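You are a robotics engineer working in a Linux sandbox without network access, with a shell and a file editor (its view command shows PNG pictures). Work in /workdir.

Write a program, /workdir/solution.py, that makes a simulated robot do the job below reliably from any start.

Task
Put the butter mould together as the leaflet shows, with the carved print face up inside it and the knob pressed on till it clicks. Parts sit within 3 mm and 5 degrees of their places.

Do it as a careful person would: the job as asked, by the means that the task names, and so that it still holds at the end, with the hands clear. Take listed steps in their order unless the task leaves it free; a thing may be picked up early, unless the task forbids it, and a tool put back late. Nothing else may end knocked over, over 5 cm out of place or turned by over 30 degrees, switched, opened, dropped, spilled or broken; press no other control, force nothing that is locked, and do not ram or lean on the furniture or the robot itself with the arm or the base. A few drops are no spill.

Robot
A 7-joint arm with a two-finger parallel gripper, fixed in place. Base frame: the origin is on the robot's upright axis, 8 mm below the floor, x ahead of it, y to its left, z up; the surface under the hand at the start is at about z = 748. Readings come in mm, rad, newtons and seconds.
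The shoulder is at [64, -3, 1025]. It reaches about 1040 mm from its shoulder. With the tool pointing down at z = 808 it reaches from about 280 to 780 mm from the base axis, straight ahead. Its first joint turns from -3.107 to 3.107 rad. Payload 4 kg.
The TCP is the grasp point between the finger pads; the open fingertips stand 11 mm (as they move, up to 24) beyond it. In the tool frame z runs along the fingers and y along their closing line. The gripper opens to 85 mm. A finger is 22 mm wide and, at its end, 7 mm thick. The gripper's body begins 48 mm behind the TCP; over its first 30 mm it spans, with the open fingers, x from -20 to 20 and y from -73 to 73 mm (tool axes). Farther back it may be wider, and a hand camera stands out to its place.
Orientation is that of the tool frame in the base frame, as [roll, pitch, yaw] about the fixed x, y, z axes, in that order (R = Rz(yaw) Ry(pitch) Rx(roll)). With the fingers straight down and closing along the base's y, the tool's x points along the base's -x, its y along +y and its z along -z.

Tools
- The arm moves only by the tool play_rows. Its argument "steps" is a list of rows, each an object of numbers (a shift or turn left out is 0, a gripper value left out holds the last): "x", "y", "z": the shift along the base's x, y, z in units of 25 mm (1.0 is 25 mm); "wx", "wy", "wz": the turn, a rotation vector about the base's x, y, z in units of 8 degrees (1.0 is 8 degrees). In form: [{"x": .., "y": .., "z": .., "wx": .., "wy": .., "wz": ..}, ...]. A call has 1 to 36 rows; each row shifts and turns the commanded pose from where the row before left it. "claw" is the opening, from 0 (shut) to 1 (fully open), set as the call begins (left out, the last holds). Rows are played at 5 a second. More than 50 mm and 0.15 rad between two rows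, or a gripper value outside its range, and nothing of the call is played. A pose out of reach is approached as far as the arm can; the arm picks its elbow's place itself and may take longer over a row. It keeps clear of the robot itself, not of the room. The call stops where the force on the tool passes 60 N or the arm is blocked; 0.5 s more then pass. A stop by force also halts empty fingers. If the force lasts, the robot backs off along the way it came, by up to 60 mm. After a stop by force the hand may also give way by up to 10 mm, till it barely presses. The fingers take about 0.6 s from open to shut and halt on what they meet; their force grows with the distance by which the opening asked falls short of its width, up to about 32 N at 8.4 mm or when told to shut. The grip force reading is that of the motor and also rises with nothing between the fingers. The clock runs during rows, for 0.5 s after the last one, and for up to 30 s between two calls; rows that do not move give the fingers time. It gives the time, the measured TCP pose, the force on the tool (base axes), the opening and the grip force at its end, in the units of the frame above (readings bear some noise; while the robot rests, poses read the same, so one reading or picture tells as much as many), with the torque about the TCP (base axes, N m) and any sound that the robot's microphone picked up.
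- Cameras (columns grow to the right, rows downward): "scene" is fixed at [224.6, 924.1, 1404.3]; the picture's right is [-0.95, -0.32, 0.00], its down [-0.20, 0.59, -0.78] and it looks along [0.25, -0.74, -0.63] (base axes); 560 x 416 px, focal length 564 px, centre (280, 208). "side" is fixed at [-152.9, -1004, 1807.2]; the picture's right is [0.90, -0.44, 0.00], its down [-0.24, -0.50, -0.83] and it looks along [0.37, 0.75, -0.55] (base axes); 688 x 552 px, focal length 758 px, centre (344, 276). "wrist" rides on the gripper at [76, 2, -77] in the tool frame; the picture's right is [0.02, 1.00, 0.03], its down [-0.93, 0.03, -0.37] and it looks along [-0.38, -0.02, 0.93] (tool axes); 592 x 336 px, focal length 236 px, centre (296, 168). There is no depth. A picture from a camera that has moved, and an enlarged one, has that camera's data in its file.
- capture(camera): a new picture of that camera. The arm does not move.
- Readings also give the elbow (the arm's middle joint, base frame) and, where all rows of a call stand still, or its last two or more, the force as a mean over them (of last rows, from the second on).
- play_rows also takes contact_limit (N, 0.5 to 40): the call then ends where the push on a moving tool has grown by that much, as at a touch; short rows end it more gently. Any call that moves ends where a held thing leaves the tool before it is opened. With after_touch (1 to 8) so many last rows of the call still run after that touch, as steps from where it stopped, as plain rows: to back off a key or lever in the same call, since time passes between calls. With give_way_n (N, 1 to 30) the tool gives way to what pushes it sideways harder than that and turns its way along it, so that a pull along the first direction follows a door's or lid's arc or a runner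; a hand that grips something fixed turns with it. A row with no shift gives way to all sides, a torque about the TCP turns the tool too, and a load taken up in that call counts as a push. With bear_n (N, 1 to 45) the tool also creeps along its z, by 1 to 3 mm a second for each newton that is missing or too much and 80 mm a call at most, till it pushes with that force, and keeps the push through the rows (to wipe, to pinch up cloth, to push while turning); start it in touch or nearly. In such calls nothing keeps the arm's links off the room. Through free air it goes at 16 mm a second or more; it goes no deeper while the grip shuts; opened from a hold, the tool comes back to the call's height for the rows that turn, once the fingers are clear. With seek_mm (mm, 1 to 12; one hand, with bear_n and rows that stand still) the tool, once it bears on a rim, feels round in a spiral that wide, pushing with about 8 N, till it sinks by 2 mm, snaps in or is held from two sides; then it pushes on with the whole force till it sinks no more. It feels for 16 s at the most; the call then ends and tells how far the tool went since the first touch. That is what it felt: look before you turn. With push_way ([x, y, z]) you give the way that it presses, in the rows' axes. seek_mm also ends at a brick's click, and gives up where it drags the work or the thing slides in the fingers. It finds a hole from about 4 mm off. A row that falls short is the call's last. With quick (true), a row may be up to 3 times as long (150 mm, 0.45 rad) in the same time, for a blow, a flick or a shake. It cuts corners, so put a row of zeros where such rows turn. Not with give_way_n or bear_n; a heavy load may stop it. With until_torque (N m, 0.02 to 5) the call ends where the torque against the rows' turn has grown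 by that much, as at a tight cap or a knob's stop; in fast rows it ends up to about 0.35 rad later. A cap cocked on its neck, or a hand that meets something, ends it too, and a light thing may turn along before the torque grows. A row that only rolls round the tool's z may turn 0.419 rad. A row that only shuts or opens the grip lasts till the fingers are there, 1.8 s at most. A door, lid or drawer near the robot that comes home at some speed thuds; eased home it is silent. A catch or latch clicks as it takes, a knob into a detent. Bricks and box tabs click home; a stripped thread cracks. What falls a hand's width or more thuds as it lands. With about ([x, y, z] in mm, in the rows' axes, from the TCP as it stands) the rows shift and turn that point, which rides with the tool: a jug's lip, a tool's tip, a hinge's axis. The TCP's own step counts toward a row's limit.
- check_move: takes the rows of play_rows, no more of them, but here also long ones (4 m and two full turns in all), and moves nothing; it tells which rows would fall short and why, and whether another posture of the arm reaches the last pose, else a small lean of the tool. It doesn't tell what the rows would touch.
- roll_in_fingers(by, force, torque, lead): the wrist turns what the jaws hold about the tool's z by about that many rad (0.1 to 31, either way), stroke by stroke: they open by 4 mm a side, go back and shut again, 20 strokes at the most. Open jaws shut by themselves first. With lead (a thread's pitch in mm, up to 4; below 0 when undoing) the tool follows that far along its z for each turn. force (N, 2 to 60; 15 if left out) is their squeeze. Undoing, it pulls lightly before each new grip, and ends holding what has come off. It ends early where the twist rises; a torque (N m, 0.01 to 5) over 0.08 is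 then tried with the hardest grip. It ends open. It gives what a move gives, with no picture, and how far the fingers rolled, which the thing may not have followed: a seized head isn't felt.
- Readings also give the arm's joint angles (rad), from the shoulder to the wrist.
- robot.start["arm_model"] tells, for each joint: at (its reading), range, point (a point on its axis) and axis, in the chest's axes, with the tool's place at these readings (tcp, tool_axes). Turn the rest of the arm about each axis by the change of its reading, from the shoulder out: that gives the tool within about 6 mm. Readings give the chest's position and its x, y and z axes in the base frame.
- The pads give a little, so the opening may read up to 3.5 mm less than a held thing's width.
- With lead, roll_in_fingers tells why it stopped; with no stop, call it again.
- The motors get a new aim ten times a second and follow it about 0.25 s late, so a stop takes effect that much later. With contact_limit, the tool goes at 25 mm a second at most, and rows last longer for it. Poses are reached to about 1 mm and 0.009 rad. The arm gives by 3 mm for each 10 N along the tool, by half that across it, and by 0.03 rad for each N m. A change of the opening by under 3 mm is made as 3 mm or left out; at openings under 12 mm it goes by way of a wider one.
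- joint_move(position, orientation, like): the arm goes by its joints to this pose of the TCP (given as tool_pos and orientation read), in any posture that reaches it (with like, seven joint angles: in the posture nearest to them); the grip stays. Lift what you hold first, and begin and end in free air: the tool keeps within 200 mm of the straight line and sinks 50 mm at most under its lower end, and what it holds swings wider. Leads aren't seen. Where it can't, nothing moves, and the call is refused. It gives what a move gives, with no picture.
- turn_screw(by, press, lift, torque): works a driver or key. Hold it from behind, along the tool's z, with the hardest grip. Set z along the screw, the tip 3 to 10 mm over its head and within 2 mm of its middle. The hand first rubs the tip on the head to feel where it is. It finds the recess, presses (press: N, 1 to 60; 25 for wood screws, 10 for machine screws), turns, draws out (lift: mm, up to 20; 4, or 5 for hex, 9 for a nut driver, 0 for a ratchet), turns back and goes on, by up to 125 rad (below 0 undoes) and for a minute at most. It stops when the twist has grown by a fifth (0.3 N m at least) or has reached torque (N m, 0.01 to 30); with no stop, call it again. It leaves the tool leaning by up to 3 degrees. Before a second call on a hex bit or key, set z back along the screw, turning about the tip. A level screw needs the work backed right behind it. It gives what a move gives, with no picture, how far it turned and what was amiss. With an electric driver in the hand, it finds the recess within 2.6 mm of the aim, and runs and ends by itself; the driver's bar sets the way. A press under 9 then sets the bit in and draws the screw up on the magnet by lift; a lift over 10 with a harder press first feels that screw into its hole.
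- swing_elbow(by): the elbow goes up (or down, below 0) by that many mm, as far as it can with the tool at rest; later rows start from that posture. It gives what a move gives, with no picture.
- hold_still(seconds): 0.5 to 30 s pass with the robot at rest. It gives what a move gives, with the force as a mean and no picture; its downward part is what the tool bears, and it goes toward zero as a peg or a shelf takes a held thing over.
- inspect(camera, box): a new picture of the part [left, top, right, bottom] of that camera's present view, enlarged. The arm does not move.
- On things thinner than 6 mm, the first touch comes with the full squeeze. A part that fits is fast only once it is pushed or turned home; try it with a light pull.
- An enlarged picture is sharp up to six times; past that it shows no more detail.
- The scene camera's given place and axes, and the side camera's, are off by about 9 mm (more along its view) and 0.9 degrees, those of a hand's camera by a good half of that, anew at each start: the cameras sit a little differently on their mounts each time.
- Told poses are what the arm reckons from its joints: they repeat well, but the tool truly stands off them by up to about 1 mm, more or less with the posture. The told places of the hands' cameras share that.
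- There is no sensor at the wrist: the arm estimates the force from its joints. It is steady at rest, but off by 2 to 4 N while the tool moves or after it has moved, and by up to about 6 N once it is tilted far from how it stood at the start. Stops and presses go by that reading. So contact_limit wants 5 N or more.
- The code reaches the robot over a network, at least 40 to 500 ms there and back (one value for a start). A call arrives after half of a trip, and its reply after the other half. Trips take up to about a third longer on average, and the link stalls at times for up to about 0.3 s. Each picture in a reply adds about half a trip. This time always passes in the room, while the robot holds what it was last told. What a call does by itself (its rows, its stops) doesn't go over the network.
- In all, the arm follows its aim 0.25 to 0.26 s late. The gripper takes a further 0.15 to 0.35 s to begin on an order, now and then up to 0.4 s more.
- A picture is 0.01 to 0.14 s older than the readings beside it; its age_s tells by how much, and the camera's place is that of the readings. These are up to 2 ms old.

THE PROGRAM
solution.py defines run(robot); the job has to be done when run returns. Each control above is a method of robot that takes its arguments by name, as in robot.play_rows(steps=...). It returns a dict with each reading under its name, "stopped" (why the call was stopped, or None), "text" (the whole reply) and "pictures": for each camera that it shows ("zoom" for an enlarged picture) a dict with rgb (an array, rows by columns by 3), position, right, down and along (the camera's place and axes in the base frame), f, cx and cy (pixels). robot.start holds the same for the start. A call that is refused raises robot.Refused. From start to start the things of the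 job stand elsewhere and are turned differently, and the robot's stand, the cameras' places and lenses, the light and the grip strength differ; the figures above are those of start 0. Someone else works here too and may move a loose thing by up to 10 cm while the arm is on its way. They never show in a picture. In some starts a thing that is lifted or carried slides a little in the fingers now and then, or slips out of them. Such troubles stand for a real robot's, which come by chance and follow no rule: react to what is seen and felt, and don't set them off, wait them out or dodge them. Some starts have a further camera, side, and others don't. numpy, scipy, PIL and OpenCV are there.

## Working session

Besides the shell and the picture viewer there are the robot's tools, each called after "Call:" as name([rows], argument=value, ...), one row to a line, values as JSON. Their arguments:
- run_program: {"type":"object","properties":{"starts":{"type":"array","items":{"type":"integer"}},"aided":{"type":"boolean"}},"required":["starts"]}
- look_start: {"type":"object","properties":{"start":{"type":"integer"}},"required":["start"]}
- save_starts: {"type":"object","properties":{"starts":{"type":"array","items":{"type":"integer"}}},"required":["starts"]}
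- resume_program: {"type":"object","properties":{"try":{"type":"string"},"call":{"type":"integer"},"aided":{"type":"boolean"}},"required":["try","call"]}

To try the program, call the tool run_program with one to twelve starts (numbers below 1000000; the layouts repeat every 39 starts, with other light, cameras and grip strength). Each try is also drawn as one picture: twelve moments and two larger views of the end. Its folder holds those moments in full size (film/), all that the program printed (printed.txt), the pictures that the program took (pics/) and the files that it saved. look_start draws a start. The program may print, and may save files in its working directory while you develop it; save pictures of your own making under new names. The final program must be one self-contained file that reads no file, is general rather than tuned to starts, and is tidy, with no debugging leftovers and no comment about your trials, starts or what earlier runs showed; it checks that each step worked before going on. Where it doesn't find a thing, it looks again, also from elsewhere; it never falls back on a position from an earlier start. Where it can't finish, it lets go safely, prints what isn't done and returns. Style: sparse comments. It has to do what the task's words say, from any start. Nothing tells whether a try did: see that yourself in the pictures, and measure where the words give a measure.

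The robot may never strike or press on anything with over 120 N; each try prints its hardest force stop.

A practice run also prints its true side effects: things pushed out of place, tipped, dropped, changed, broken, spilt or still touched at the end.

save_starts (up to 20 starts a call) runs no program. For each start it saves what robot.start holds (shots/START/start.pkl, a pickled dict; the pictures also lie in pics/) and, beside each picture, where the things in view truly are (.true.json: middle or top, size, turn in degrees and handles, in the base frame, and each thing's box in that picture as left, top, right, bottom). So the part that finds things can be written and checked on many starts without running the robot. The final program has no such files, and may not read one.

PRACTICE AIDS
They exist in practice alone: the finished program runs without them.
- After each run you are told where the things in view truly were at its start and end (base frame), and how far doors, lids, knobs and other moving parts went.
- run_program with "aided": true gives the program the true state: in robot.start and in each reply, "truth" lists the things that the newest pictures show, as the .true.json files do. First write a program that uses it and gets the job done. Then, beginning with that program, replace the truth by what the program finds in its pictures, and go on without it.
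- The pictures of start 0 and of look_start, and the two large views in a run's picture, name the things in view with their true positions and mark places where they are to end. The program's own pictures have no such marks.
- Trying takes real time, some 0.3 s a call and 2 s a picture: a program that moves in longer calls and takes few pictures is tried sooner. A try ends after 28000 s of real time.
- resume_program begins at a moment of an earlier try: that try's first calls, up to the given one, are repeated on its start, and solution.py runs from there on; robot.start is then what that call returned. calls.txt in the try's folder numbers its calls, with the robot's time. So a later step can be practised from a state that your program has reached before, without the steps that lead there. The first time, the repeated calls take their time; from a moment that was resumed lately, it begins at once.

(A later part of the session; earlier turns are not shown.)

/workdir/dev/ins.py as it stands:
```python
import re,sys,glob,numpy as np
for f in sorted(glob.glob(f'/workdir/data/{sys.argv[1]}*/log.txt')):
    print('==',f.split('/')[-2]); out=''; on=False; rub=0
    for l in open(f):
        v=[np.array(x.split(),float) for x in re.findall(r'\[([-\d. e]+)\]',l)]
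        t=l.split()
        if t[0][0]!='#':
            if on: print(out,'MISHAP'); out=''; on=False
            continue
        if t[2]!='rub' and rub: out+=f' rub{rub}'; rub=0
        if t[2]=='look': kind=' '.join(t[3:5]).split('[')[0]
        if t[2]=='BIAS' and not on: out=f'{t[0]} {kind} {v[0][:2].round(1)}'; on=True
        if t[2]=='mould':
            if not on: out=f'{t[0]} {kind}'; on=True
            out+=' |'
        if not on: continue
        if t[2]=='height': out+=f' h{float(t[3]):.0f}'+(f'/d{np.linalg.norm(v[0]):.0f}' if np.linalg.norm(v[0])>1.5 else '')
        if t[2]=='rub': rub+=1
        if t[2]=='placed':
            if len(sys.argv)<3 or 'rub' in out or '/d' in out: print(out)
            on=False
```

```bash
cd /workdir && cat src/h_job.py
```

```text
# ---------------------------------------------------------------- the job

HOVER, PAY_OUT = 22.0, 21.0
STAGES, PATIENCE = 70, 9
STROKES = [(2, 0), (-2, 0), (0, 1.6), (0, -1.6), (3.5, 0), (-3.5, 0), (-2, 2.6), (2, 2.6), (2, -2.6), (-2, -2.6)]

# How far above its seat a part may be let go, and how far it is eased towards its lower end when it tips on a rim.
FITS = {"print": (2.5, 0), "side board": (3.2, 1.2), "end board": (6, 1.2),
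        "yoke": (3, -1.2), "plunger": (6, 1.2), "knob": (4, -1.2)}


class Job(Bench):
    def __init__(self, robot):
        super().__init__(robot)
        self.mishaps, self.tried, self.nudges = collections.Counter(), [], []

    @property
    def convincing(self):
        """The score that a close look has to reach; less is asked once looks from all round have been taken too."""
        return max(0.58 - 0.08 * self.mishaps[len(self.placed)], 0.4)

    @property
    def carried(self):
        return self.held.at(self.arm.T @ self.grip)

    def settle(self, goal, grip=np.eye(4), within=0.4):
        """Small corrections till the tool, or what it holds, reads as being straight above the goal."""
        arm, before = self.arm, np.inf
        for _ in range(5):
            now = arm.T @ grip
            d = offset(now, goal) * (1, 1, 0, 1, 1, 1)
            d[3:] *= np.abs(d[3:]) > 0.005
            miss = max(norm(d[:3]), 60 * norm(d[3:]))
            if miss < within:
                break
            gain, before = 0.6 if miss < 0.75 * before else 0.9, miss
            self.move(moved(now, gain * d) @ inv(now) @ arm.aim)
        dbg("settled", offset(goal, arm.T @ grip), _)

    def move(self, goal, pace=12.0):
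        there = self.arm.go(goal, pace)
        dbg("travel", there, goal)
        self.check_hold()
        check(there, "the arm didn't get where it was sent")

    # taking

    def pick(self, part, grasp):
        """Take the part; False if a close look shows that the grasp has to be planned anew."""
        arm = self.arm
        self.tried.append(part.T @ grasp.tool)
        self.travel(leaned_into_reach(part.T @ grasp.tool @ pose(-STAND_OFF * Z)), opening=FULL_OPENING)
        views = [self.eye.view(part.corners, 20)] + self.side_views(part.corners, part)
        found = self.relocate(part, views)
        dbg("look", part.kind, offset(part.T, found.T), found.score, "lean", gap(upright(arm.T), arm.T)[1] / DEG, grasp.cost)
        if found.score < self.convincing:
            raise Mishap(f"the {part.kind} isn't where it was", part.middle)
        change, part.T = np.dot(gap(part.T, found.T), (1, 50)), found.T
        if change > 8:
            self.tried.pop()
            return False
        tool = part.T @ grasp.tool
        arm.claw(grasp.opening)
        there = arm.feel_way(tool, 10.0, 12)
        dbg("down", there, tool)
        check(there, f"the fingers didn't get round the {part.kind}")
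        self.settle(tool, within=0.9)
        arm.claw(0, 4)
        dbg("shut", True, tool)
        check(abs(arm.opening - grasp.width) < 4.5, f"the fingers missed the {part.kind}")
        self.held, self.grip, self.width = part, inv(arm.T) @ part.T, grasp.width
        (self.loose if part in self.loose else self.placed).remove(part)
        self.tried, self.nudges = [], []
        self.draw_in()
        arm.rise(28, 10.0, rest=2)
        seen = self.measure_grip([inv(grasp.square)])
        hold, *planned = contact(part.shape, np.array([inv(self.grip), grasp.square, grasp.tool]), self.width, 3.5)[0]
        if not seen or hold < 0.55 * min(*planned, 550):
            self.lower(part.T, 7)
            self.release()
            raise Mishap(f"the {part.kind} didn't lie well in the fingers", part.middle)
        return True

    def draw_in(self):
        """Bring a part that stood near the table's rim further in before it is raised."""
        corners, relief = self.carried.corners, Relief(self.table, self.scene)
        load = apply(self.arm.T, self.load()) + 6 * Z
        shifts = open_shifts(lambda s: relief.headroom(load + s, 18) > 3
                             and 300 < stretch(shifted(self.arm.T, s)) < ARM_REACH - 3)
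        shift = min(shifts, key=lambda s: max(outside(self.top, corners + s).max(), -90) + 0.2 * norm(s))
        if norm(shift) > 15:
            dbg("draw in", shift, outside(self.top, corners).max(), outside(self.top, corners + shift).max())
            self.move(shifted(self.arm.aim, 6 * Z))
            self.move(shifted(self.arm.aim, shift), 20.0)

    def measure_grip(self, guesses=()):
        """See how the part lies in the fingers: it may have slid along the pads or turned about their closing line."""
        self.check_hold()
        part, tool = self.carried, self.arm.T
        views = [self.eye.view(part.corners, 12)] + self.side_views(part.corners, part)
        dbg("keep", "grip", part.kind, part.T, tool, self.eye.fix, self.onlooker and self.onlooker.fix, [(p.kind, p.T) for p in self.scene])
        slack = (2, 0.7, 2, 0.006, 0.03, 0.1 if part.kind in ("plunger", "knob") else 0.008)
        found = refind(part, views, self.scene, tool, slack, [(-21, 0, -12, 0, -0.9, 0), (21, 0, 42, 0, 0.9, 0)],
                       [tool @ grip for grip in guesses])
        dbg("inhand", offset(self.grip, inv(tool) @ found.T), found.score, contact(part.shape, (inv(found.T) @ tool)[None], self.width, 3.5)[0])
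        if found.score > self.convincing - 0.05:
            self.grip = inv(tool) @ found.T
        return found.score > self.convincing - 0.05

    # putting

    def lower(self, goal, force):
        """Lower the held part towards the goal till it bears on something."""
        arm = self.arm
        arm.feel_way(shifted(arm.aim, (goal[2, 3] - 3 - (arm.aim @ self.grip)[2, 3]) * Z), 4.0, force)
        dbg("lower", True, goal @ inv(self.grip))
        self.check_hold()

    def release(self):
        part, self.held = self.held, None
        part.T = self.arm.T @ self.grip
        self.loose.append(part)
        self.withdraw(self.width + 9)

    def withdraw(self, opening):
        arm = self.arm
        arm.claw(opening, 4)
        arm.go(leaned_into_reach(arm.aim @ pose(-STAND_OFF * Z)), 15.0)
        arm.claw(FULL_OPENING)

    def set_down(self, goal):
        part = self.held
        self.travel(leaned_into_reach(shifted(goal, 30 * Z) @ inv(self.grip)))
        if self.measure_grip():
            self.move(shifted(goal, 8 * Z) @ inv(self.grip))
            self.settle(goal, self.grip)
        self.lower(goal, 7)
        self.release()
        part.T = shifted(goal, (part.middle - part.at(goal).middle) * (1, 1, 0))

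    def put_aside(self):
        plan = self.plan_aside(self.carried)
        goal, cost = plan.goal(self.carried, inv(self.grip), self.width)
        check(np.isfinite(cost), f"there is no room to put the {self.held.kind} aside")
        self.set_down(plan.goals[goal])

    def let_go(self):
        """Lower the held part onto whatever is under it and open the fingers."""
        part = self.carried
        self.lower(shifted(part.T, (self.table - part.corners[:, 2].min()) * Z), 7)
        self.release()

    def locate_mould(self, guides):
        """The base's pose as the parts that guide the next one show it."""
        mates = [p for p in self.mould if p.kind in guides]
        views = [self.eye.view(np.vstack([p.corners for p in mates]), screens=[self.carried])]
        self.track_mould(views)
        copies = [p.at(p.T) for p in self.mould]
        fit(copies, views, self.loose, (3, 3, 0.4, 0.001, 0.001, 0.025), reaches=(4, 3, 2, 1.2, 0.7, 0.5))
        rough, near = copies[0].T, [c for c in copies if c.kind in guides]
        place = inv(near[0].T) @ rough
        fit(near, views, copies + self.loose, (2, 2, 0.7, 0.002, 0.002, 0.015), reaches=(2, 1.5, 1, 0.7, 0.5, 0.4))
        dbg("mould", offset(self.base.T, rough), joint_score(copies), offset(rough, near[0].T @ place), joint_score(near))
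        check(joint_score(near) > self.convincing - (0.25 if "plunger" in guides else 0.05), "the mould isn't as it was")
        return near[0].T @ place if joint_score(near) > 0.55 else rough

    def insert(self, place, depth, guides):
        """Put the held part into its place on the base and let it go there."""
        arm, part = self.arm, self.held
        arm.clicked &= part.kind != "knob"
        self.travel(leaned_into_reach(shifted(self.base.T @ place, (depth + HOVER) * Z) @ inv(self.grip)))
        for aside in sorted(box((0, 1.8, -1.8), (0, 1.7, -1.7), (0,)), key=norm):
            check(self.measure_grip(), f"the {part.kind} can't be made out in the fingers")
            seat = self.locate_mould(guides) @ place @ pose(aside)
            if self.straddle(seat, depth) if part.kind == "yoke" else self.work_in(seat, depth):
                self.release()
                return self.confirm(part)
            arm.rise(seat[2, 3] + depth + HOVER - self.carried.T[2, 3], 8.0, rest=2)
        raise Mishap(f"the {part.kind} doesn't go into its place")

    def straddle(self, seat, depth):
        """Set a yoke astride the boards and let it down between the eased fingers, which hold it too deep to follow."""
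        arm = self.arm
        high = depth + 5 - apply(inv(self.grip), hand_points(self.width)[0])[:, 2].min()
        if high < 5:
            return self.work_in(seat, depth)
        if not self.work_in(shifted(seat, high * Z), depth - high):
            return False
        arm.claw(self.width + 3, 4)
        self.grip, on_rim = inv(arm.T) @ seat, shifted(seat, NOTCH_DEPTH * Z)
        seen = self.measure_grip([inv(arm.T) @ on_rim])
        dbg("paid out", high, offset(seat, self.carried.T))
        if seen and self.seated(self.carried):
            return True
        self.move(shifted(arm.aim, NOTCH_DEPTH * Z))
        arm.claw(0, 4)
        self.grip = inv(arm.T) @ on_rim
        seen = self.measure_grip([inv(arm.T) @ seat])
        dbg("retaken", offset(seat, self.carried.T))
        return seen and self.seated(self.carried, NOTCH_DEPTH + 4) \
            and (self.seated(self.carried) or self.work_in(seat, NOTCH_DEPTH))

    def line_up(self, seat, depth):
        cost = effort((seat @ inv(self.grip))[None], np.array([self.width]), Relief(self.table, self.scene), -2, 6)
        check(np.isfinite(cost[0]), f"the {self.held.kind} has shifted too far in the fingers")
        self.move(shifted(seat, (depth + 4) * Z) @ inv(self.grip))
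        self.settle(seat, self.grip)

    def work_in(self, seat, depth):
        """Lower the part into its seat; tells whether it got home.

        A part that tips in the fingers has caught at its raised end and is tried a little further along.
        """
        def height():
            return self.carried.T[2, 3] - seat[2, 3]

        nearly_home, easing = FITS[self.held.kind]
        stage, tips = depth - 3 if depth > 40 else 0, 0
        self.line_up(seat, depth)
        for _ in range(7):
            self.lower(shifted(seat, stage * Z), 12)
            expected = self.carried
            if height() < nearly_home or self.measure_grip() and height() < nearly_home:
                return True
            dip = np.cross(offset(expected.T, self.carried.T)[3:], Z) * self.held.shape.radius
            dbg("height", height(), stage, dip)
            if norm(dip) > 2.5 and tips < 2:
                seat, tips = shifted(seat, easing * unit(dip)), tips + 1
                self.arm.rise(depth + 3 + norm(dip) - height(), 8.0)
                self.line_up(seat, depth)
            elif norm(dip) <= 2.5 and height() < stage - 0.5:
                stage = 0
            elif stage or not self.rub_in(seat):
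                break
        return False

    def rub_in(self, seat):
        """Bear lightly on a part that has caught on a rim and move it to and fro; tells whether it sank."""
        arm = self.arm
        centre, height = shifted(arm.aim, (arm.T[2, 3] - arm.aim[2, 3] - 2.5) * Z), arm.T[2, 3]
        for x, y in STROKES:
            arm.go(shifted(centre, seat[:3, :3] @ (x, y, 0)), 1.5)
            dbg("rub %s %s" % (x, y), True, seat @ inv(self.grip))
            self.check_hold()
            if height - arm.T[2, 3] > 1.6 or arm.stopped:
                break
        arm.go(shifted(arm.aim, arm.T[:3, 3] - arm.aim[:3, 3]), 3.0)
        return height - arm.T[2, 3] > 1.6

    def confirm(self, part):
        """Count the part as placed if the cameras show it in its place."""
        part.T = self.seat_of(part)
        views = [self.eye.view(part.corners, 35)]
        fit(self.mould, views, self.loose, (3, 3, 0.1, 0.0002, 0.0002, 0.025))
        found = self.relocate(part, views + self.side_views(part.corners, part))
        dbg("placed", part.kind, offset(part.T, found.T), found.score)
        check(found.score > FOUND and self.seated(found), f"it isn't clear that the {part.kind} is in its place")
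        self.sort(self.scene)

    # pressing

    def touch(self, part, point, shift=0 * Z):
        """Set the shut fingertips on a point on or by the part, turned so that they can go on by the shift."""
        arm, relief = self.arm, Relief(self.table, self.besides(part))
        tools = np.array([leaned_into_reach(pose(point, a * DEG * Z) @ DOWN @ pose(-fingertip(0) * Z), point, 15)
                          for a in range(0, 360, 15)])
        shut = np.zeros(len(tools))
        cost, *onward = (effort(shifted(tools, s * shift), shut, relief, play=0) for s in (0, 0.3, 0.6, 1))
        cost += np.minimum(onward, 5).sum(0) + [0.1 * gap(arm.T, T)[1] for T in tools]
        check(np.isfinite(cost.min()), f"the fingers can't get at the {part.kind}")
        tool = tools[cost.argmin()]
        self.travel(shifted(tool, 30 * Z), opening=0)
        self.move(shifted(tool, 10 * Z))
        self.settle(tool, within=0.9)
        arm.go(shifted(arm.aim, -13 * Z), 4.0, contact_limit=8)
        dbg("touch", True, tool)

    def way_out(self, part):
        """A level shift that brings the part to where there is more room, preferably in a direction not yet tried."""
        relief, core = Relief(self.table, self.besides(part)), apply(part.T, part.shape.core)
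        shifts = open_shifts(lambda s: relief.headroom(core + s, 0) >= min(relief.headroom(core, 0), 0)
                             and outside(self.top, core + s).max() < max(outside(self.top, core).max(), -50))
        merit = np.minimum(relief.room(self.top, core + shifts[:, None]), 40).mean(1) - 0.05 * np.abs(norm(shifts) - 50) \
            - 0.1 * np.maximum(np.abs(norm((part.middle + shifts - SHOULDER)[:, :2]) - 500), 130) \
            - sum(15 * (unit(shifts) @ unit(shift) > 0.7) for shift in self.nudges) - 100 * (norm(shifts) == 0)
        return shifts[merit.argmax()]

    def nudge(self, part, shift):
        """Slide a part with the fingertips: from behind where they fit in, or else by its top."""
        own, core = Relief(self.table, [part]), apply(part.T, part.shape.core)
        spot = core[norm(core - core.mean(0)).argmin()] * (1, 1, 0)
        steps = np.arange(20, -part.shape.radius - 25, -2.0)
        track = spot + np.outer(steps, unit(shift))
        top, others = (-relief.headroom(track[:, None], 13) for relief in (own, Relief(self.table, self.besides(part))))
        track[:, 2] = np.maximum(np.maximum.accumulate(others) + 6, top.max() - 25)
        behind = track[(steps < 0) & (top < track[:, 2] - 4) & (track[:, 2] < top.max() - 1)]
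        dbg("nudge", part.kind, shift, behind[:1])
        self.nudges.append(shift)
        self.touch(part, behind[0] if len(behind) else spot + own.under(spot) * Z, shift)
        self.arm.feel_way(leaned_into_reach(shifted(self.arm.aim, shift + 6 * unit(shift) - Z)), 6.0, 12)
        dbg("nudged", True, self.arm.aim)

    def press_home(self, part):
        """Press a part that has stuck on its way in, at its higher end."""
        reach = 0 if part.shape.turned else 0.4 * part.shape.hi[0]
        seat = part.at(self.seat_of(part))
        ends = apply(part.T, part.shape.middle + np.outer((0, -reach, reach), X)
                     + np.sign(part.T[2, 2]) * (part.shape.hi - part.shape.middle) * Z)
        self.touch(part, ends[(ends[:, 2] + (0.5, 0, 0)).argmax()])
        self.arm.go(shifted(self.arm.aim, (seat.middle[2] - part.middle[2] - 4) * Z), 4.0, contact_limit=12)
        dbg("pressed", True, self.arm.aim)
        self.arm.rise(STAND_OFF)
        self.arm.claw(FULL_OPENING)
        self.confirm(part)

    def press_knob(self):
        """Press on the knob with the shut fingertips till it clicks, a little inward as the arm yields outward."""
        arm, knob = self.arm, next(p for p in self.placed if p.kind == "knob")
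        way = -unit(Z + 0.2 * unit((knob.middle - SHOULDER) * (1, 1, 0)))
        self.touch(knob, apply(knob.T, KNOB_TOP * Z))
        for force in (25, 45):
            if not arm.clicked:
                arm.follow([], 12, bear_n=force, push_way=way.tolist())
                dbg("press", True, arm.aim)
        arm.aim = arm.T
        if not arm.clicked:
            arm.go(shifted(arm.aim, -3.5 * Z), 1.0, rest=4)
            dbg("harder", True, arm.aim)
        arm.rise(55)
        check(arm.clicked, "the knob didn't click")

    # the steps

    def plan(self, part, seats, roomy):
        relief = Relief(self.table, self.besides(part))
        return Plan(part.kind, seats, relief, relief.stops(self.top, part) if roomy else ())

    def plan_aside(self, part):
        relief = Relief(self.table, self.besides(part))
        stops = relief.stops(self.top, part)
        check(len(stops), f"there is no room to put the {part.kind} aside")
        return Plan(part.kind, stops, relief)

    def on_base(self, part):
        points = apply(inv(self.base.T) @ part.T, part.shape.core)
        return part.kind in SEATS and ((np.abs(points[:, :2]) < (110, 70)).all(1) & (points[:, 2] > SLOT_FLOOR)).any()

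    def uncover(self, part):
        """Make room round a part that can't be taken: slide it away, or take away a part that hems it in."""
        shift, core = self.way_out(part), apply(part.T, part.shape.core)
        covers = [p for p in self.loose if p is not part and p.kind in SEATS and p.distance(core).min() < 30]
        if self.on_base(part) and self.placed:
            latest = max((p.kind for p in self.placed), key=list(SEATS).index)
            covers += [p for p in self.placed if p.kind == latest and not self.fast(p)]
        stuck = norm(shift) < 25 or len(self.nudges) > 1
        for cover in sorted(covers, key=lambda p: p.distance(core).min()) if stuck else ():
            grasp = self.plan_aside(cover).grasp(cover, self.tried[:-1])
            if np.isfinite(grasp.cost):
                self.pick(cover, grasp)
                break
        else:
            self.nudge(part, shift)
        raise Mishap(f"there was no room to take the {part.kind}", part.middle)

    def advance(self, kind, places, depth, guides):
        """One stage of bringing a part of this kind to a free place: take it, and set it down or put it in."""
        taken = [p.middle for p in self.placed if p.kind == kind]
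        places = [place @ same for place in places for same in SAME[kind]
                  if all(norm(apply(self.base.T @ place, SHAPES[kind].middle) - m) > 10 for m in taken)]
        seats = [shifted(self.base.T @ place, PAY_OUT * (kind == "yoke") * Z) for place in places]
        strays = sorted(filter(self.on_base, self.loose), key=lambda p: p.middle[2])
        parts = strays[-1:] or [p for p in self.loose if p.kind == kind]
        part = parts[0]
        if part.kind == kind and self.seated(part, depth - 3, 4, 0.25) and self.mishaps[len(self.placed)] % 3:
            return self.press_home(part)
        if part.kind != kind:
            grasp = self.plan_aside(part).grasp(part, self.tried[:-1])
        else:
            for roomy in (False, True):
                grasp, part = min(((self.plan(p, seats, roomy).grasp(p, self.tried[:-1]), p) for p in parts),
                                  key=lambda way: way[0].cost)
                if grasp.cost < HOP + 1:
                    break
        if not np.isfinite(grasp.cost):
            return self.uncover(part)
        if not self.pick(part, grasp):
            return
        if part.kind != kind:
            return self.put_aside()
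        for roomy in (False, True):
            plan = self.plan(part, seats, roomy)
            goal, cost = plan.goal(self.carried, inv(self.grip), self.width)
            if cost < HOP + 1:
                break
        dbg("goal", goal, len(seats), cost, plan.goals[goal][2, :3], plan.goals[goal][:3, 3])
        if not np.isfinite(cost):
            self.put_aside()
        elif goal < len(seats):
            self.insert(places[goal], depth, guides)
        else:
            self.set_down(plan.goals[goal])

    def steps_left(self):
        return [step for step in STEPS if sum(p.kind == step[0] for p in self.placed) < len(step[1])]

    def free_hand(self):
        if self.held:
            try:
                self.put_aside()
            except Mishap:
                if self.held:
                    self.let_go()
                raise
        else:
            self.withdraw(self.arm.opening + 10 * (self.arm.opening > 3))

    def recover(self, where):
        """Empty the hand and find out how things stand now, beginning where the trouble was."""
        self.free_hand()
        if self.base:
            centre = np.r_[where[:2], self.table + 30]
            at_mould = norm((centre - self.base.middle)[:2]) < 100 and not missing(self.scene)
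            if at_mould:
                self.inspect_mould()
            if missing(self.scene) or not at_mould:
                self.follow_up(self.review(self.look_round(centre, all_round(-10, 330)), centre, 170))
        if missing(self.scene):
            self.survey()

    def assemble(self):
        """Work through the steps, looking again after each mishap; returns why it had to stop short, if it did."""
        trouble, inspected = None, False
        for _ in range(STAGES):
            try:
                if trouble is not None:
                    self.recover(trouble)
                elif not self.base:
                    self.survey()
                trouble, left = None, self.steps_left()
                if left and all(p.kind != left[0][0] for p in self.loose):
                    return f"the {left[0][0]} is nowhere to be seen"
                if left:
                    self.advance(*left[0])
                elif not self.arm.clicked:
                    self.press_knob()
                elif not inspected:
                    self.inspect_mould()
                    inspected = True
                else:
                    return None
            except (Mishap, ValueError, self.arm.robot.Refused) as mishap:
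                print(f"Looking again: {mishap.args[0]}.")
                dbg("MISHAP")
                trouble = mishap.args[1] if isinstance(mishap, Mishap) and mishap.args[1:] else self.arm.T[:3, 3]
                self.mishaps[len(self.placed)] += 1
                if self.mishaps[len(self.placed)] > PATIENCE:
                    return mishap.args[0]
        return "it took too many tries"

    def stand_back(self):
        try:
            if self.held:
                self.free_hand()
        except (Mishap, ValueError, self.arm.robot.Refused) as mishap:
            print(f"While letting go: {mishap.args[0]}.")
        self.withdraw(self.arm.opening + 10)
        self.arm.rise(max(0.0, self.table + 250 - self.arm.T[2, 3]), 30.0)


def run(robot):
    job = Job(robot)
    dbg("job", job)
    reason = job.assemble()
    job.stand_back()
    if reason:
        undone = [f"placing the {step[0]}" for step in job.steps_left()]
        if not job.arm.clicked:
            undone.append("pressing the knob on")
        print(f"Stopped because {reason}. Not done: {', '.join(undone) or 'the last check'}.")
    else:
        print("The butter mould is assembled and the knob has clicked.")
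```

```bash
cd /workdir && for n in 029 030 031 033; do python3 dev/ins.py $n; done | awk '/^==/{r=$2} /\|.*\|/{print r, $0}'; sed -n 520,1000p solution.py
```

```text
029_start3014 #118 end board | h59/d2 | h59/d2 | h61 | h54
033_start3036 #114 end board | h60 | h61 | h60 | h59 | h61/d2 | h61/d2 | h60/d3 h52
033_start3063 #149 end board | h60 | h60 | h55
    def __init__(self, view, known=()):
        self.view, image = view, view.image
        level = cv2.GaussianBlur(image.mean(2), (0, 0), 1.5)
        slopes = [cv2.Sobel(image, cv2.CV_32F, *order) / (8 * level[..., None] + 640) for order in ((1, 0), (0, 1))]
        xx, xy, yy = ((a * b).sum(2) for a, b in itertools.combinations_with_replacement(slopes, 2))
        angle = np.arctan2(2 * xy, xx - yy) / 2
        dx, dy = (np.int16(1000 * np.sqrt(xx + yy) * f(angle)) for f in (np.cos, np.sin))
        self.edges = cv2.Canny(dx, dy, 16, 30, L2gradient=True)
        self.direction = (angle / np.pi + 0.5) * DIRECTIONS
        self.blue = np.uint8(image[..., 2] > 1.12 * image[..., 0] + 6)
        self.bare = cv2.distanceTransform(self.blue, cv2.DIST_L2, 3)
        uv = np.stack(np.meshgrid(*(np.arange(1, n + COARSE, COARSE) for n in view.size)), -1)
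        self.depth = np.full(uv.shape[:2], 2000.0)
        self.rays = view.rays(uv.reshape(-1, 2)) * 2000
        self.taken, self.points, self.met = np.zeros_like(self.edges), np.zeros((0, 3)), np.zeros(0)
        for screen in view.screens:
            self.cover(screen, 3.0)
        self.explain(known)

    def confine(self, top):
        """Leave out the table's rim and what lies beside it."""
        eye = self.view.T[:3, 3]
        height = eye[2] - top[0, 2]
        beyond, above = (outside(top, eye + self.rays * h / np.maximum(-self.rays[:, 2:], 1)).reshape(self.depth.shape)
                         for h in (height, height - 110))
        self.depth[(beyond > 35) & (above > 0)] = 0
        rim = cv2.HoughLinesP(cv2.dilate(self.edges * self.enlarged(beyond > -15), np.ones((2, 2))), 1, 0.25 * DEG, 60,
                              minLineLength=140 * self.view.f / height, maxLineGap=3)
        if rim is not None:
            cv2.polylines(self.taken, rim.reshape(-1, 2, 2), False, 1, 2)
        self.edges[self.taken > 0] = 0

    def enlarged(self, mask):
        return mask.repeat(COARSE, 0).repeat(COARSE, 1)[:self.view.size[1], :self.view.size[0]]

    def cover(self, part, grow=-0.15):
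        eye = self.view.T[:3, 3]
        share = part.free_way(eye, eye + self.rays, grow).reshape(self.depth.shape)
        self.depth = np.minimum(self.depth, 2000 * share)
        if part.kind not in THINGS:
            self.edges[self.enlarged(share < 1)] = 0
        kept = part.free_way(eye, self.points) >= 1
        self.points, self.met = self.points[kept], self.met[kept]

    def explain(self, parts):
        view = self.view
        for part in parts:
            self.cover(part)
        for part in parts:
            others = [p for p in parts if p is not part]
            samples, (points, _, met) = view.edge_samples(part, others), view.support(part, others)
            ends = [view.project(apply(part.T, samples[:, :3] + s * samples[:, 3:]))[0] for s in (-2, 2)]
            cv2.polylines(self.taken, np.int32(np.stack(ends, 1).round()), False, 1, 2)
            self.points, self.met = np.vstack([self.points, points]), np.r_[self.met, met]
        self.edges[self.taken > 0] = 0
        self.__dict__.pop("to_edge", None)

    def weigh(self, part, known):
        """For and against a part: its own new edges should show, and the known edges behind it shouldn't."""
        points, weight, met = self.view.support(part, known)
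        u, v = np.int32(self.view.project(points)[0].round()).T
        weight, met = weight * np.where(self.taken[v, u], 0.2, 1), np.where(self.bare[v, u] > 3, 0, met)
        hidden = self.met[part.free_way(self.view.T[:3, 3], self.points, -2.5) < 1]
        return weight @ met + 0.1 * (1 - hidden).sum(), weight.sum() + 0.1 * len(hidden)

    def to_edge(self):
        """For each direction, every pixel's distance to an edge that runs that way."""
        apart = (np.abs((self.direction - k + DIRECTIONS / 2) % DIRECTIONS - DIRECTIONS / 2) for k in range(DIRECTIONS))
        blanks = (np.uint8((self.edges == 0) | (d > 0.85)) for d in apart)
        return np.minimum([cv2.distanceTransform(blank, cv2.DIST_L2, 3) for blank in blanks], 999)

    def locate(self, local):
        """The pixels of points in the camera's frame, their scale, and whether they can be seen."""
        scale = self.view.f / np.maximum(local[2], 1)
        u, v = (np.int32(local[i] * scale + np.float32(self.view.centre[i] + 0.5)) for i in (0, 1))
        seen = (local[2] > 20) & (u > 1) & (v > 1) & (u < self.view.size[0] - 2) & (v < self.view.size[1] - 2)
        u, v = u * seen, v * seen
        return u, v, scale, seen & (local[2] < self.depth[v // COARSE, u // COARSE] + 5)

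    def carves(self, points, tolerance):
        """Whether the bare table shows through each point, and whether the point is in sight at all."""
        u, v, scale, seen = self.locate(np.moveaxis(np.float32(apply(inv(self.view.T), points)), -1, 0))
        return seen & (self.bare[v, u] > 1.5 + tolerance * scale), seen

    def tally(self, marks, Ts, tolerance):
        """For each pose, how many of the landmarks meet an edge, and how many are in sight."""
        local, marks = np.float32(inv(self.view.T) @ Ts), np.float32(marks)
        at, along, inward, most, least = marks[:, :3], marks[:, 3:6], marks[:, 6:9], marks[:, 9], marks[:, 10]
        turn = local[:, :3, :3].swapaxes(0, 1)
        points, run = turn @ at.T + local[:, :3, 3].T[..., None], turn @ along.T
        u, v, scale, seen = self.locate(points)
        aside = np.sqrt(np.maximum((points * points).sum(0) - (points * run).sum(0) ** 2, 0))
        behind = -(points * (turn @ inward.T)).sum(0)
        seen &= (behind < most * aside) & (behind >= least * aside)
        du, dv = run[:2] * points[2] - points[:2] * run[2]
        seen &= (du * du + dv * dv > (0.3 * points[2]) ** 2) & (self.taken[v, u] == 0)
        way = np.int32(np.arctan2(dv, du) * np.float32(DIRECTIONS / np.pi) + np.float32(DIRECTIONS + 0.5)) % DIRECTIONS
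        near = np.maximum(1 - (self.to_edge[way, v, u] / (1.5 + tolerance * scale)) ** 2, 0)
        return (np.where(self.bare[v, u] > 2 + tolerance * scale, -1, near) * seen).sum(1), seen.sum(1)


def rate(shape, Ts, clues, tolerance, count=80):
    """A rough rating, up to 1, of how well each pose explains the clues."""
    marks, found, total = shape.landmarks(count), np.zeros(len(Ts)), np.full(len(Ts), 0.2 * count)
    middles = spread(Ts, shape.middle[None])[:, 0]
    for clue in clues:
        uv, local = clue.view.project(middles)
        beyond = np.maximum(-uv, uv - clue.view.size).max(1) * np.maximum(local[:, 2], 1) / clue.view.f
        shown = np.flatnonzero(beyond < shape.radius)
        for rows in np.array_split(shown, len(shown) // 1000 + 1):
            met, seen = clue.tally(marks, Ts[rows], tolerance)
            found[rows] += met
            total[rows] += seen
    return found / total


def distinct_best(shape, Ts, rating, count, cell):
    """The best poses, with no two in the same cell of places."""
    order = np.argsort(-rating)[:40 * count]
    corners = spread(Ts[order], box(*zip(shape.lo, shape.hi)))
    keys = np.round(np.c_[corners.mean(1), corners.std(1), (corners[..., 0] * corners[..., 1]).mean(1)
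                          / shape.radius - corners[..., 0].mean(1) * corners[..., 1].mean(1) / shape.radius] / cell)
    return Ts[order[np.sort(np.unique(keys, axis=0, return_index=True)[1])[:count]]]


def sift(shape, seeds, clues, freedom, stages, axes=np.eye(4)):
    """Narrow the seeds down to a few poses, shaking the best at each stage along and about the free axes."""
    chance, Ts = np.random.default_rng(0), seeds
    for k, (tolerance, keep, shakes) in enumerate(stages):
        Ts = distinct_best(shape, Ts, rate(shape, Ts, clues, tolerance, 80 if k else 40), keep, 1.2 * tolerance)
        parents = np.repeat(Ts, shakes, axis=0)
        steps = chance.normal(size=(len(parents), 6)) * freedom * tolerance * np.repeat((0.5, 0.6 / shape.radius), 3)
        steps *= chance.choice((0.4, 1.0), (len(parents), 1))
        middles = spread(parents, shape.middle[None])[:, 0]
        parents[:, :3, 3] -= middles
        Ts = np.vstack([Ts, poses(middles + steps[:, :3] @ axes[:3, :3].T, steps[:, 3:] @ axes[:3, :3].T) @ parents])
    return Ts


def resting(kind, up, yaw, at):
    """The pose of a part that rests with its middle over a point, with one of its own directions up."""
    T = spin(Z, yaw) @ pose(turn=swing(up, Z))
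    return shifted(T, at - np.r_[apply(T, SHAPES[kind].middle)[:2], apply(T, SHAPES[kind].corners)[:, 2].min()])


def laid_out(kind, ups, spots, relief, clues, step, tolerance):
    """Poses of a part laid at the spots in every heading, without those that the bare table shows through."""
    shape, found = SHAPES[kind], [np.zeros((0, 4, 4))]
    probes = shape.core[far_apart(shape.core, 24)]
    for up in ups:
        level = resting(kind, up, 0, np.zeros(3))
        weight = apply(level, shape.core[norm(shape.core - shape.middle).argmin()])
        under = np.c_[spots[:, :2], relief.under(spots)]
        carved, seen = np.any([c.carves(under + weight[2] * Z, tolerance + norm(weight[:2])) for c in clues], axis=0)
        at = under[seen & ~carved & (under[:, 2] < relief.table + 125)]
        turn = np.pi if any(np.allclose(same[:3, :3] @ up, up) for same in SAME[kind][1:]) else 2 * np.pi
        for yaw in np.arange(0, turn, min(0.9 * step / shape.radius, 0.2)) if kind != "knob" or up[2] < 0.9 else (0,):
            Ts = poses(at * (1, 1, 0), 0 * at) @ spin(Z, yaw) @ level
            points = spread(Ts, probes)
            rise = (relief.under(points) - points[..., 2]).max(1) + apply(level, probes)[:, 2].min()
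            Ts[:, 2, 3] += rise
            points[..., 2] += rise[:, None]
            kept = np.flatnonzero(rise < relief.table + 125)
            for clue in clues:
                kept = kept[~clue.carves(points[kept, :8], tolerance)[0].any(1)]
            found.append(Ts[kept])
    return np.vstack(found)


def table_top(clues, table):
    """The outline of the table's blue top."""
    spots = box(np.arange(100, 1100, 10.0), np.arange(-800, 1000, 10.0), (table,))
    blue, seen = np.sum([clue.carves(spots, 0) for clue in clues], axis=0)
    _, patches = cv2.connectedComponents(np.uint8(2 * blue > seen).reshape(100, -1), connectivity=4)
    spots = spots[patches.ravel() == 1 + np.bincount(patches.ravel(), minlength=2)[1:].argmax()]
    check(len(spots) > 200, "the table isn't to be seen")
    return spots[ConvexHull(spots[:, :2]).vertices]


def outside(top, points):
    sides = ConvexHull(top[:, :2]).equations
    return (points[:, :2] @ sides[:, :2].T + sides[:, 2]).max(1)


def spots_on(top, step, margin=20.0):
    xs, ys = (np.arange(values.min() - margin, values.max() + margin, step) for values in top.T[:2])
    spots = box(xs, ys, top[:1, 2])
    return spots[outside(top, spots) < margin]


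def base_poses(views, table):
    """A few rough poses, one of which should be the base's."""
    shape, clues = SHAPES["base"], [Clues(view) for view in views]
    seeds = laid_out("base", [Z], spots_on(table_top(clues, table), 12), Relief(table, []), clues, 12, 10)
    stages = [(14, 200, 10), (10, 60, 20), (6, 60, 0)]
    Ts = sift(shape, np.vstack([seeds, [np.eye(4)]]), clues, (1, 1, 0.5, 0, 0, 1), stages)
    return [shifted(T, (table - T[2, 3]) * Z) for T in distinct_best(shape, Ts, -np.arange(len(Ts)), 3, 60)]


def overlap(part, others):
    core = apply(part.T, part.shape.core[::7])
    return sum((p.distance(core) < -1).mean() for p in others)


def missing(parts):
    return list((collections.Counter(THINGS) - collections.Counter(p.kind for p in parts)).elements())


LEVEL, FREE = np.array([1, 1, 0, 0, 0, 1]), np.ones(6)
FOUND, IN_SIGHT, CARVED = 0.62, 8.0, 0.028


class Search:
    """Finds parts in a set of views, each among the edges that those found before it leave unexplained."""

    def __init__(self, views, known, top, centre=None, radius=np.inf):
        self.views, self.known, self.top, self.hunches = views, list(known), top, []
        self.centre, self.radius = top[0] if centre is None else centre, radius
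        for view in views:
            align(view, self.known)
        self.clues = [Clues(view, self.known) for view in views]
        for clue in self.clues:
            clue.confine(top)

    def complete(self, sure):
        """Add what is missing and can be found: first whatever surely stands upright, then the rest, lying anyhow."""
        for kind in ["leaflet"] * all(p.kind != "leaflet" for p in self.known) + missing(self.known):
            part = self.upright(kind)
            if part.score > (sure if kind in UPS else FOUND):
                self.add(part)
        for kind in (kind for kind in missing(self.known) if kind in UPS):
            part = best([self.upright(kind), self.level(kind)])
            if part.score < 0.8:
                rival = self.tilted(kind)
                part = rival if rival.score > part.score + 0.03 else part
            if part.score > FOUND:
                self.add(part)
            elif part.score > 0.35:
                self.hunches.append(part)
        return self.known, self.hunches

    def add(self, part):
        if part.kind == "print":
            part.T = face_up(part, self.views, self.known)
        if part.kind == "side board":
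            part.T = way_round(part, self.views, self.known)
        self.known.append(part)
        for clue in self.clues:
            if part.shape.radius > 120:
                align(clue.view, self.known)
            clue.explain([part])

    def spots(self, step):
        spots = spots_on(self.top, step)
        return spots[(norm((spots - self.centre)[:, :2]) < self.radius) & (norm((spots - SHOULDER)[:, :2]) < 920)]

    def lying(self, kind, ups, step, on=None):
        relief = Relief(self.top[0, 2], self.known if on is None else on)
        return laid_out(kind, ups, self.spots(step), relief, self.clues, step, step)

    def racks(self, kind, turns=(np.eye(4),)):
        return [p.T @ T @ pose(RACK[kind]) for p in self.known if p.kind == "block" and kind in RACK for T in turns]

    def slots(self, kind):
        """The places made for the part, and poses on the way into them."""
        seats = [p.T @ shifted(place, up * Z) for p in self.known for name, places, depth, _ in STEPS
                 if p.kind == "base" and name == kind for place in places for up in np.arange(0, depth + 3, 3.0)]
        return np.reshape(self.racks(kind) + seats, (-1, 4, 4))

    def upright(self, kind):
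        if kind == "leaflet":
            spots = spots_on(self.top, 12, 60)
            facing = np.outer(np.arctan2(spots[:, 1], spots[:, 0]), Z)
            return self.pursue(kind, np.vstack([poses(spots, facing + a * Z) for a in np.arange(-1, 1, 0.05)]), LEVEL, 12)
        step = 12 if kind in ("base", "block") else 8
        return self.pursue(kind, self.lying(kind, [Z], step), LEVEL, step, self.racks(kind, SAME["block"]))

    def level(self, kind):
        return self.pursue(kind, self.lying(kind, UPS[kind], 8), LEVEL, 8)

    def tilted(self, kind):
        ups = unit(box(*[np.linspace(-1, 1, 12)] * 3))
        ups = ups[np.all([(ups - ups @ same[:3, :3].T) @ (1, 2, 4) >= -1e-6 for same in SAME[kind]], axis=0)]
        ups = ups[far_apart(ups, 70 // len(SAME[kind]) + 3)]
        return self.pursue(kind, np.vstack([self.slots(kind), self.lying(kind, ups, 14)]), FREE, 12)

    def pursue(self, kind, seeds, freedom, tolerance, likely=()):
        shape, free = SHAPES[kind], freedom is FREE
        stages = [(tolerance, 1500, 14), (8, 600, 25), (5, 200, 50), (3.5, 60, 100), (2, 20, 150), (1.5, 20, 0)] if free \
            else [(tolerance, 400, 10), (5, 100, 15), (2.5, 30, 20), (1.5, 20, 0)]
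        Ts = sift(shape, np.vstack([seeds, [np.eye(4)]]), self.clues, freedom, stages)
        parts = [self.fitted(kind, T, free) for T in [*likely, *distinct_best(shape, Ts, -np.arange(len(Ts)), 4, 8)]]
        return best(parts + [self.fitted(kind, best(parts).turned(turn), free) for turn in ALIKE.get(kind, ())])

    def fitted(self, kind, T, free):
        part = Part(kind, T)
        slack = (4, 4, 4, 0.1, 0.1, 0.1) if free else (4, 4, 1, 0.003, 0.003, 0.1)
        fit([part], self.views, self.known, slack, reaches=(4, 3, 2, 1.2, 0.7))
        found, total = np.sum([clue.weigh(part, self.known) for clue in self.clues], axis=0)
        sunk = max(0, self.top[0, 2] - part.corners[:, 2].min() - 3)
        part.score = found / (total + 3) - 4 * overlap(part, self.known) - 0.04 * sunk
        return part


def face_up(part, views, others):
    """The print's pose, or the one turned over, whichever has the more finely patterned face as its top."""
    def pattern(T):
        points, found = apply(T, box(np.arange(-42, 43, 1.5), np.arange(-12, 13, 1.5), part.shape.hi[2:])), []
        for view in views:
            seen = view.sees(points, others)
            if seen.mean() > 0.5 and unit(view.T[:3, 3] - T[:3, 3]) @ T[:3, 2] > 0.3:
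                grey = np.log(view.colours(view.project(points)[0]).mean(1) + 20).reshape(-1, 17)
                found.append(np.median(np.abs(grey - cv2.GaussianBlur(grey, (0, 0), 2.5)).ravel()[seen]))
        return np.median(found) if found else CARVED

    return max(part.T, part.turned(np.pi * X), key=pattern)


def way_round(part, views, others, margin=0.0):
    """The side board's pose, or a turned one if its grooves and notches are better met by more than the margin."""
    def edges(T):
        return [view.support(part.at(T), others) for view in views]

    def lead(T):
        total = 8 * (T[2, 2] - part.T[2, 2])
        for (ours, _, met), (theirs, _, matched) in zip(edges(T), present):
            apart = norm(ours[:, None] - theirs) > 1.3
            total += (met[apart.all(1)] - 0.35).sum() - (matched[apart.all(0)] - 0.35).sum()
        return total

    present, rivals = edges(part.T), [part.turned(turn) for turn in ALIKE[part.kind]]
    return [part.T, *rivals][np.argmax([margin, *map(lead, rivals)])]


def refind(part, views, scene, axes, slack, span, guesses=(), enough=0.9):
    """The part as the views show it: likely within the slack along and about the axes, surely within the span."""
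    def fitted(T):
        copy = part.at(T)
        fit([copy], views, scene, slack, axes, (3.5, 3, 2, 1.5, 1, 0.7, 0.5))
        return copy

    found = best(map(fitted, [part.T, *guesses]))
    if found.score < enough and found.shown > IN_SIGHT:
        steps = box(*(np.arange(lo, hi + 1e-6, step) for lo, hi, step in zip(*span, np.repeat((3, 0.06), 3))))
        seeds = axes @ poses(steps[:, :3], steps[:, 3:]) @ inv(axes) @ part.T
        freedom = np.minimum(slack / np.repeat((2, 0.03), 3), 1) ** 2
        stages = [(3, 200, 10), (1.5, 60, 20), (0.8, 20, 0)]
        Ts = sift(part.shape, seeds, [Clues(view, scene) for view in views], freedom, stages, axes)
        rival = best(map(fitted, distinct_best(part.shape, Ts, -np.arange(len(Ts)), 5, 3)))
        if rival.score > found.score + min(0.02 + np.dot(gap(found.T, rival.T), (0.01, 0.3)), 0.15):
            found = rival
    return found


def reconciled(part, views):
    """The part as each view shows it by itself, and the shift of the camera that makes the views agree."""
    slack, span = np.array((8, 8, 8, 0.015, 0.015, 0.03)), np.outer((-1, 1), (30, 30, 18, 0, 0, 0))
    sightings = [refind(part, [view], [], pose(part.middle), slack, span, enough=1) for view in views]
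    terms = np.vstack([np.c_[np.eye(3), -view.T[:3, :3]] for view in views] + [0.2 * np.eye(6)[3:]])
    middle, shift = np.linalg.lstsq(terms, np.ravel([p.middle for p in sightings] + [0 * Z]), rcond=None)[0].reshape(2, 3)
    found = part.at(shifted(part.T, middle - part.middle))
    found.score = joint_score(sightings)
    return found, shift


# ---------------------------------------------------------------- the arm

SHOULDER, UPPER_ARM, FOREARM, WRIST_BACK = np.array([60.0, 0.0, 1025.0]), 420.8, 314.4, 309.5
ARM_REACH, ARM_FOLD, WRIST_BEND = 731.0, 262.0, 2.0
FULL_OPENING = 85.0
DOWN = spin(X, np.pi)


def fingertip(opening):
    """How far the fingertips stand beyond the TCP."""
    return 11 + 0.93 * (np.sqrt(57.15 ** 2 - (opening / 2 - 4.9) ** 2) - 43)


@functools.lru_cache(None)
def fingers(opening):
    y, tip = opening / 2, fingertip(opening)
    finger = [np.vstack([box((-11, 11), (y, y + 7), (tip,)), box((-11, 11), (y, y + 14), (tip - 24, tip - 38))]),
              np.vstack([box((-14, 14), (y + 4, y + 19), (tip - 36,)), box((-20, 20), (y + 2, y + 32), (tip - 52,)),
                         box((-20, 20), (8, max(y + 28, 64)), (-68, -85))])]
    return Shape(finger + [f * (1, -1, 1) for f in finger], spacing=50.0)


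WRIST = Shape([box((-26, 26), (-40, 40), (-90, -63)), box((-56, 0), (-16, 16), (-135, -78)),
               np.vstack([43 * ring(12) - z * Z for z in (90, 330)])], spacing=50.0)
CAMERA = Shape([box((55, 104), (-22, 22), (-110, -69)), box((30, 80), (-48, 48), (-175, -125))], spacing=50.0)
LINK = Shape([np.vstack([56 * ring(12) + z * Z for z in (-50, 50 + FOREARM)])], spacing=50.0)


def robot_body(T, opening, elbow):
    """The hand and the arm's links as parts."""
    links = [(elbow, wrist_place(T) + SHOULDER), (elbow, SHOULDER), (SHOULDER, elbow)]
    hand = [("fingers", fingers(2 * round(min(opening, 86) / 2))), ("wrist", WRIST), ("camera", CAMERA)]
    return [Part(name, T, shape) for name, shape in hand] + [Part("link", pose(a, swing(Z, b - a)), LINK) for a, b in links]


def wrist_place(T):
    return T[..., :3, 3] - WRIST_BACK * T[..., :3, 2] - SHOULDER


def stretch(T):
    return norm(wrist_place(T))


def wrist_angles(T):
    """The last three joints' angles at this tool pose (or stack of poses) with the elbow up."""
    out = wrist_place(T)
    bend = np.arccos(np.clip((norm(out) ** 2 - UPPER_ARM ** 2 - FOREARM ** 2) / (2 * UPPER_ARM * FOREARM), -1, 1))
    pitch = bend + np.arctan2(norm(out[..., :2]), out[..., 2]) \
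        - np.arctan2(FOREARM * np.sin(bend), UPPER_ARM + FOREARM * np.cos(bend))
    ahead = unit(out * (1, 1, 0))
    along, side = np.sin(pitch)[..., None] * ahead + np.cos(pitch)[..., None] * Z, np.cross(Z, ahead)
    x, y, z = ((along * T[..., :3, k]).sum(-1) for k in range(3))
    twist = np.arctan2(-(side * T[..., :3, 2]).sum(-1), (np.cross(side, along) * T[..., :3, 2]).sum(-1))
    return twist, np.arccos(np.clip(z, -1, 1)), np.arctan2(y, x)


def wrist_roll(T):
    """How far the hand is rolled from having its camera face away from the robot."""
    out = wrist_place(T)
    level = np.arctan2(T[..., 1, 0] + T[..., 0, 1], T[..., 0, 0] - T[..., 1, 1])
    return wrap(level - np.arctan2(out[..., 1], out[..., 0]))


def upright(T):
    """T turned the shortest way till its z points straight down."""
    return moved(T, np.r_[0, 0, 0, swing(T[:3, 2], -Z)])


def leaned_into_reach(T, about=None, spare=0.0):
    """T leaned about a point, as little as keeps the wrist in reach and the elbow ahead of the shoulder."""
    about = T[:3, 3] if about is None else about
    axis = unit(np.cross(about - SHOULDER, Z))
    for _ in range(120):
        highest_elbow = UPPER_ARM * unit(Z + (0.1 + 0.004 * spare) * unit(wrist_place(T) * (1, 1, 0)))
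        too_far = stretch(T) > ARM_REACH - spare or wrist_angles(T)[1] > WRIST_BEND
        too_near = stretch(T) < ARM_FOLD + spare or norm(wrist_place(T) - highest_elbow) < FOREARM
        if not too_far and not too_near:
            break
        T = pose(about, axis * (0.5 if too_far else -0.5) * DEG) @ pose(-about) @ T
    return T


def line(start, goal, pace=35.0):
    d = offset(start, goal)
    n = int(max(norm(d[:3]) / pace, norm(d[3:]) / 0.12)) + 1
    return [moved(start, d * (i + 1) / n) for i in range(n)]


class Arm:
    """The robot, with the pose that it was last told to take (aim) and the one that it has (T)."""

    def __init__(self, robot):
        self.robot, self.joint_errors, self.clicked = robot, np.zeros(7), False
        self.note(robot.start)
        self.aim = self.T

    def note(self, reply):
        self.told = pose(reply["tool_pos"], Rotation.from_euler("xyz", reply["orientation"]).as_rotvec())
        self.opening, self.joints, self.elbow = reply["opening"], reply["joint angles"], np.array(reply["elbow"])
        self.stopped, self.text = reply["stopped"], reply["text"]
        self.clicked |= any(sound in str(reply.get("heard")) for sound in ("snap", "click"))
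        model, link, self.screws = self.robot.start["arm_model"], pose(reply["chest position"]), np.zeros((7, 6))
        for i, (point, axis) in enumerate(zip(np.array(model["point"]), np.array(model["axis"]))):
            self.screws[i] = np.r_[np.cross(apply(link, point), link[:3, :3] @ axis), link[:3, :3] @ axis]
            link = link @ pose(point, axis * (self.joints[i] - model["at"][i])) @ pose(-point)

    @property
    def T(self):
        return small(self.joint_errors @ self.screws) @ self.told

    def follow(self, path, rest=1, opening=None, **options):
        """Move through the poses; tells whether the arm got to their end."""
        path = [self.aim] + path
        rows = [dict(zip(("x", "y", "z", "wx", "wy", "wz"), map(float, offset(a, b) / np.repeat((25, 8 * DEG), 3))))
                for a, b in zip(path, path[1:])] + [{}] * rest
```

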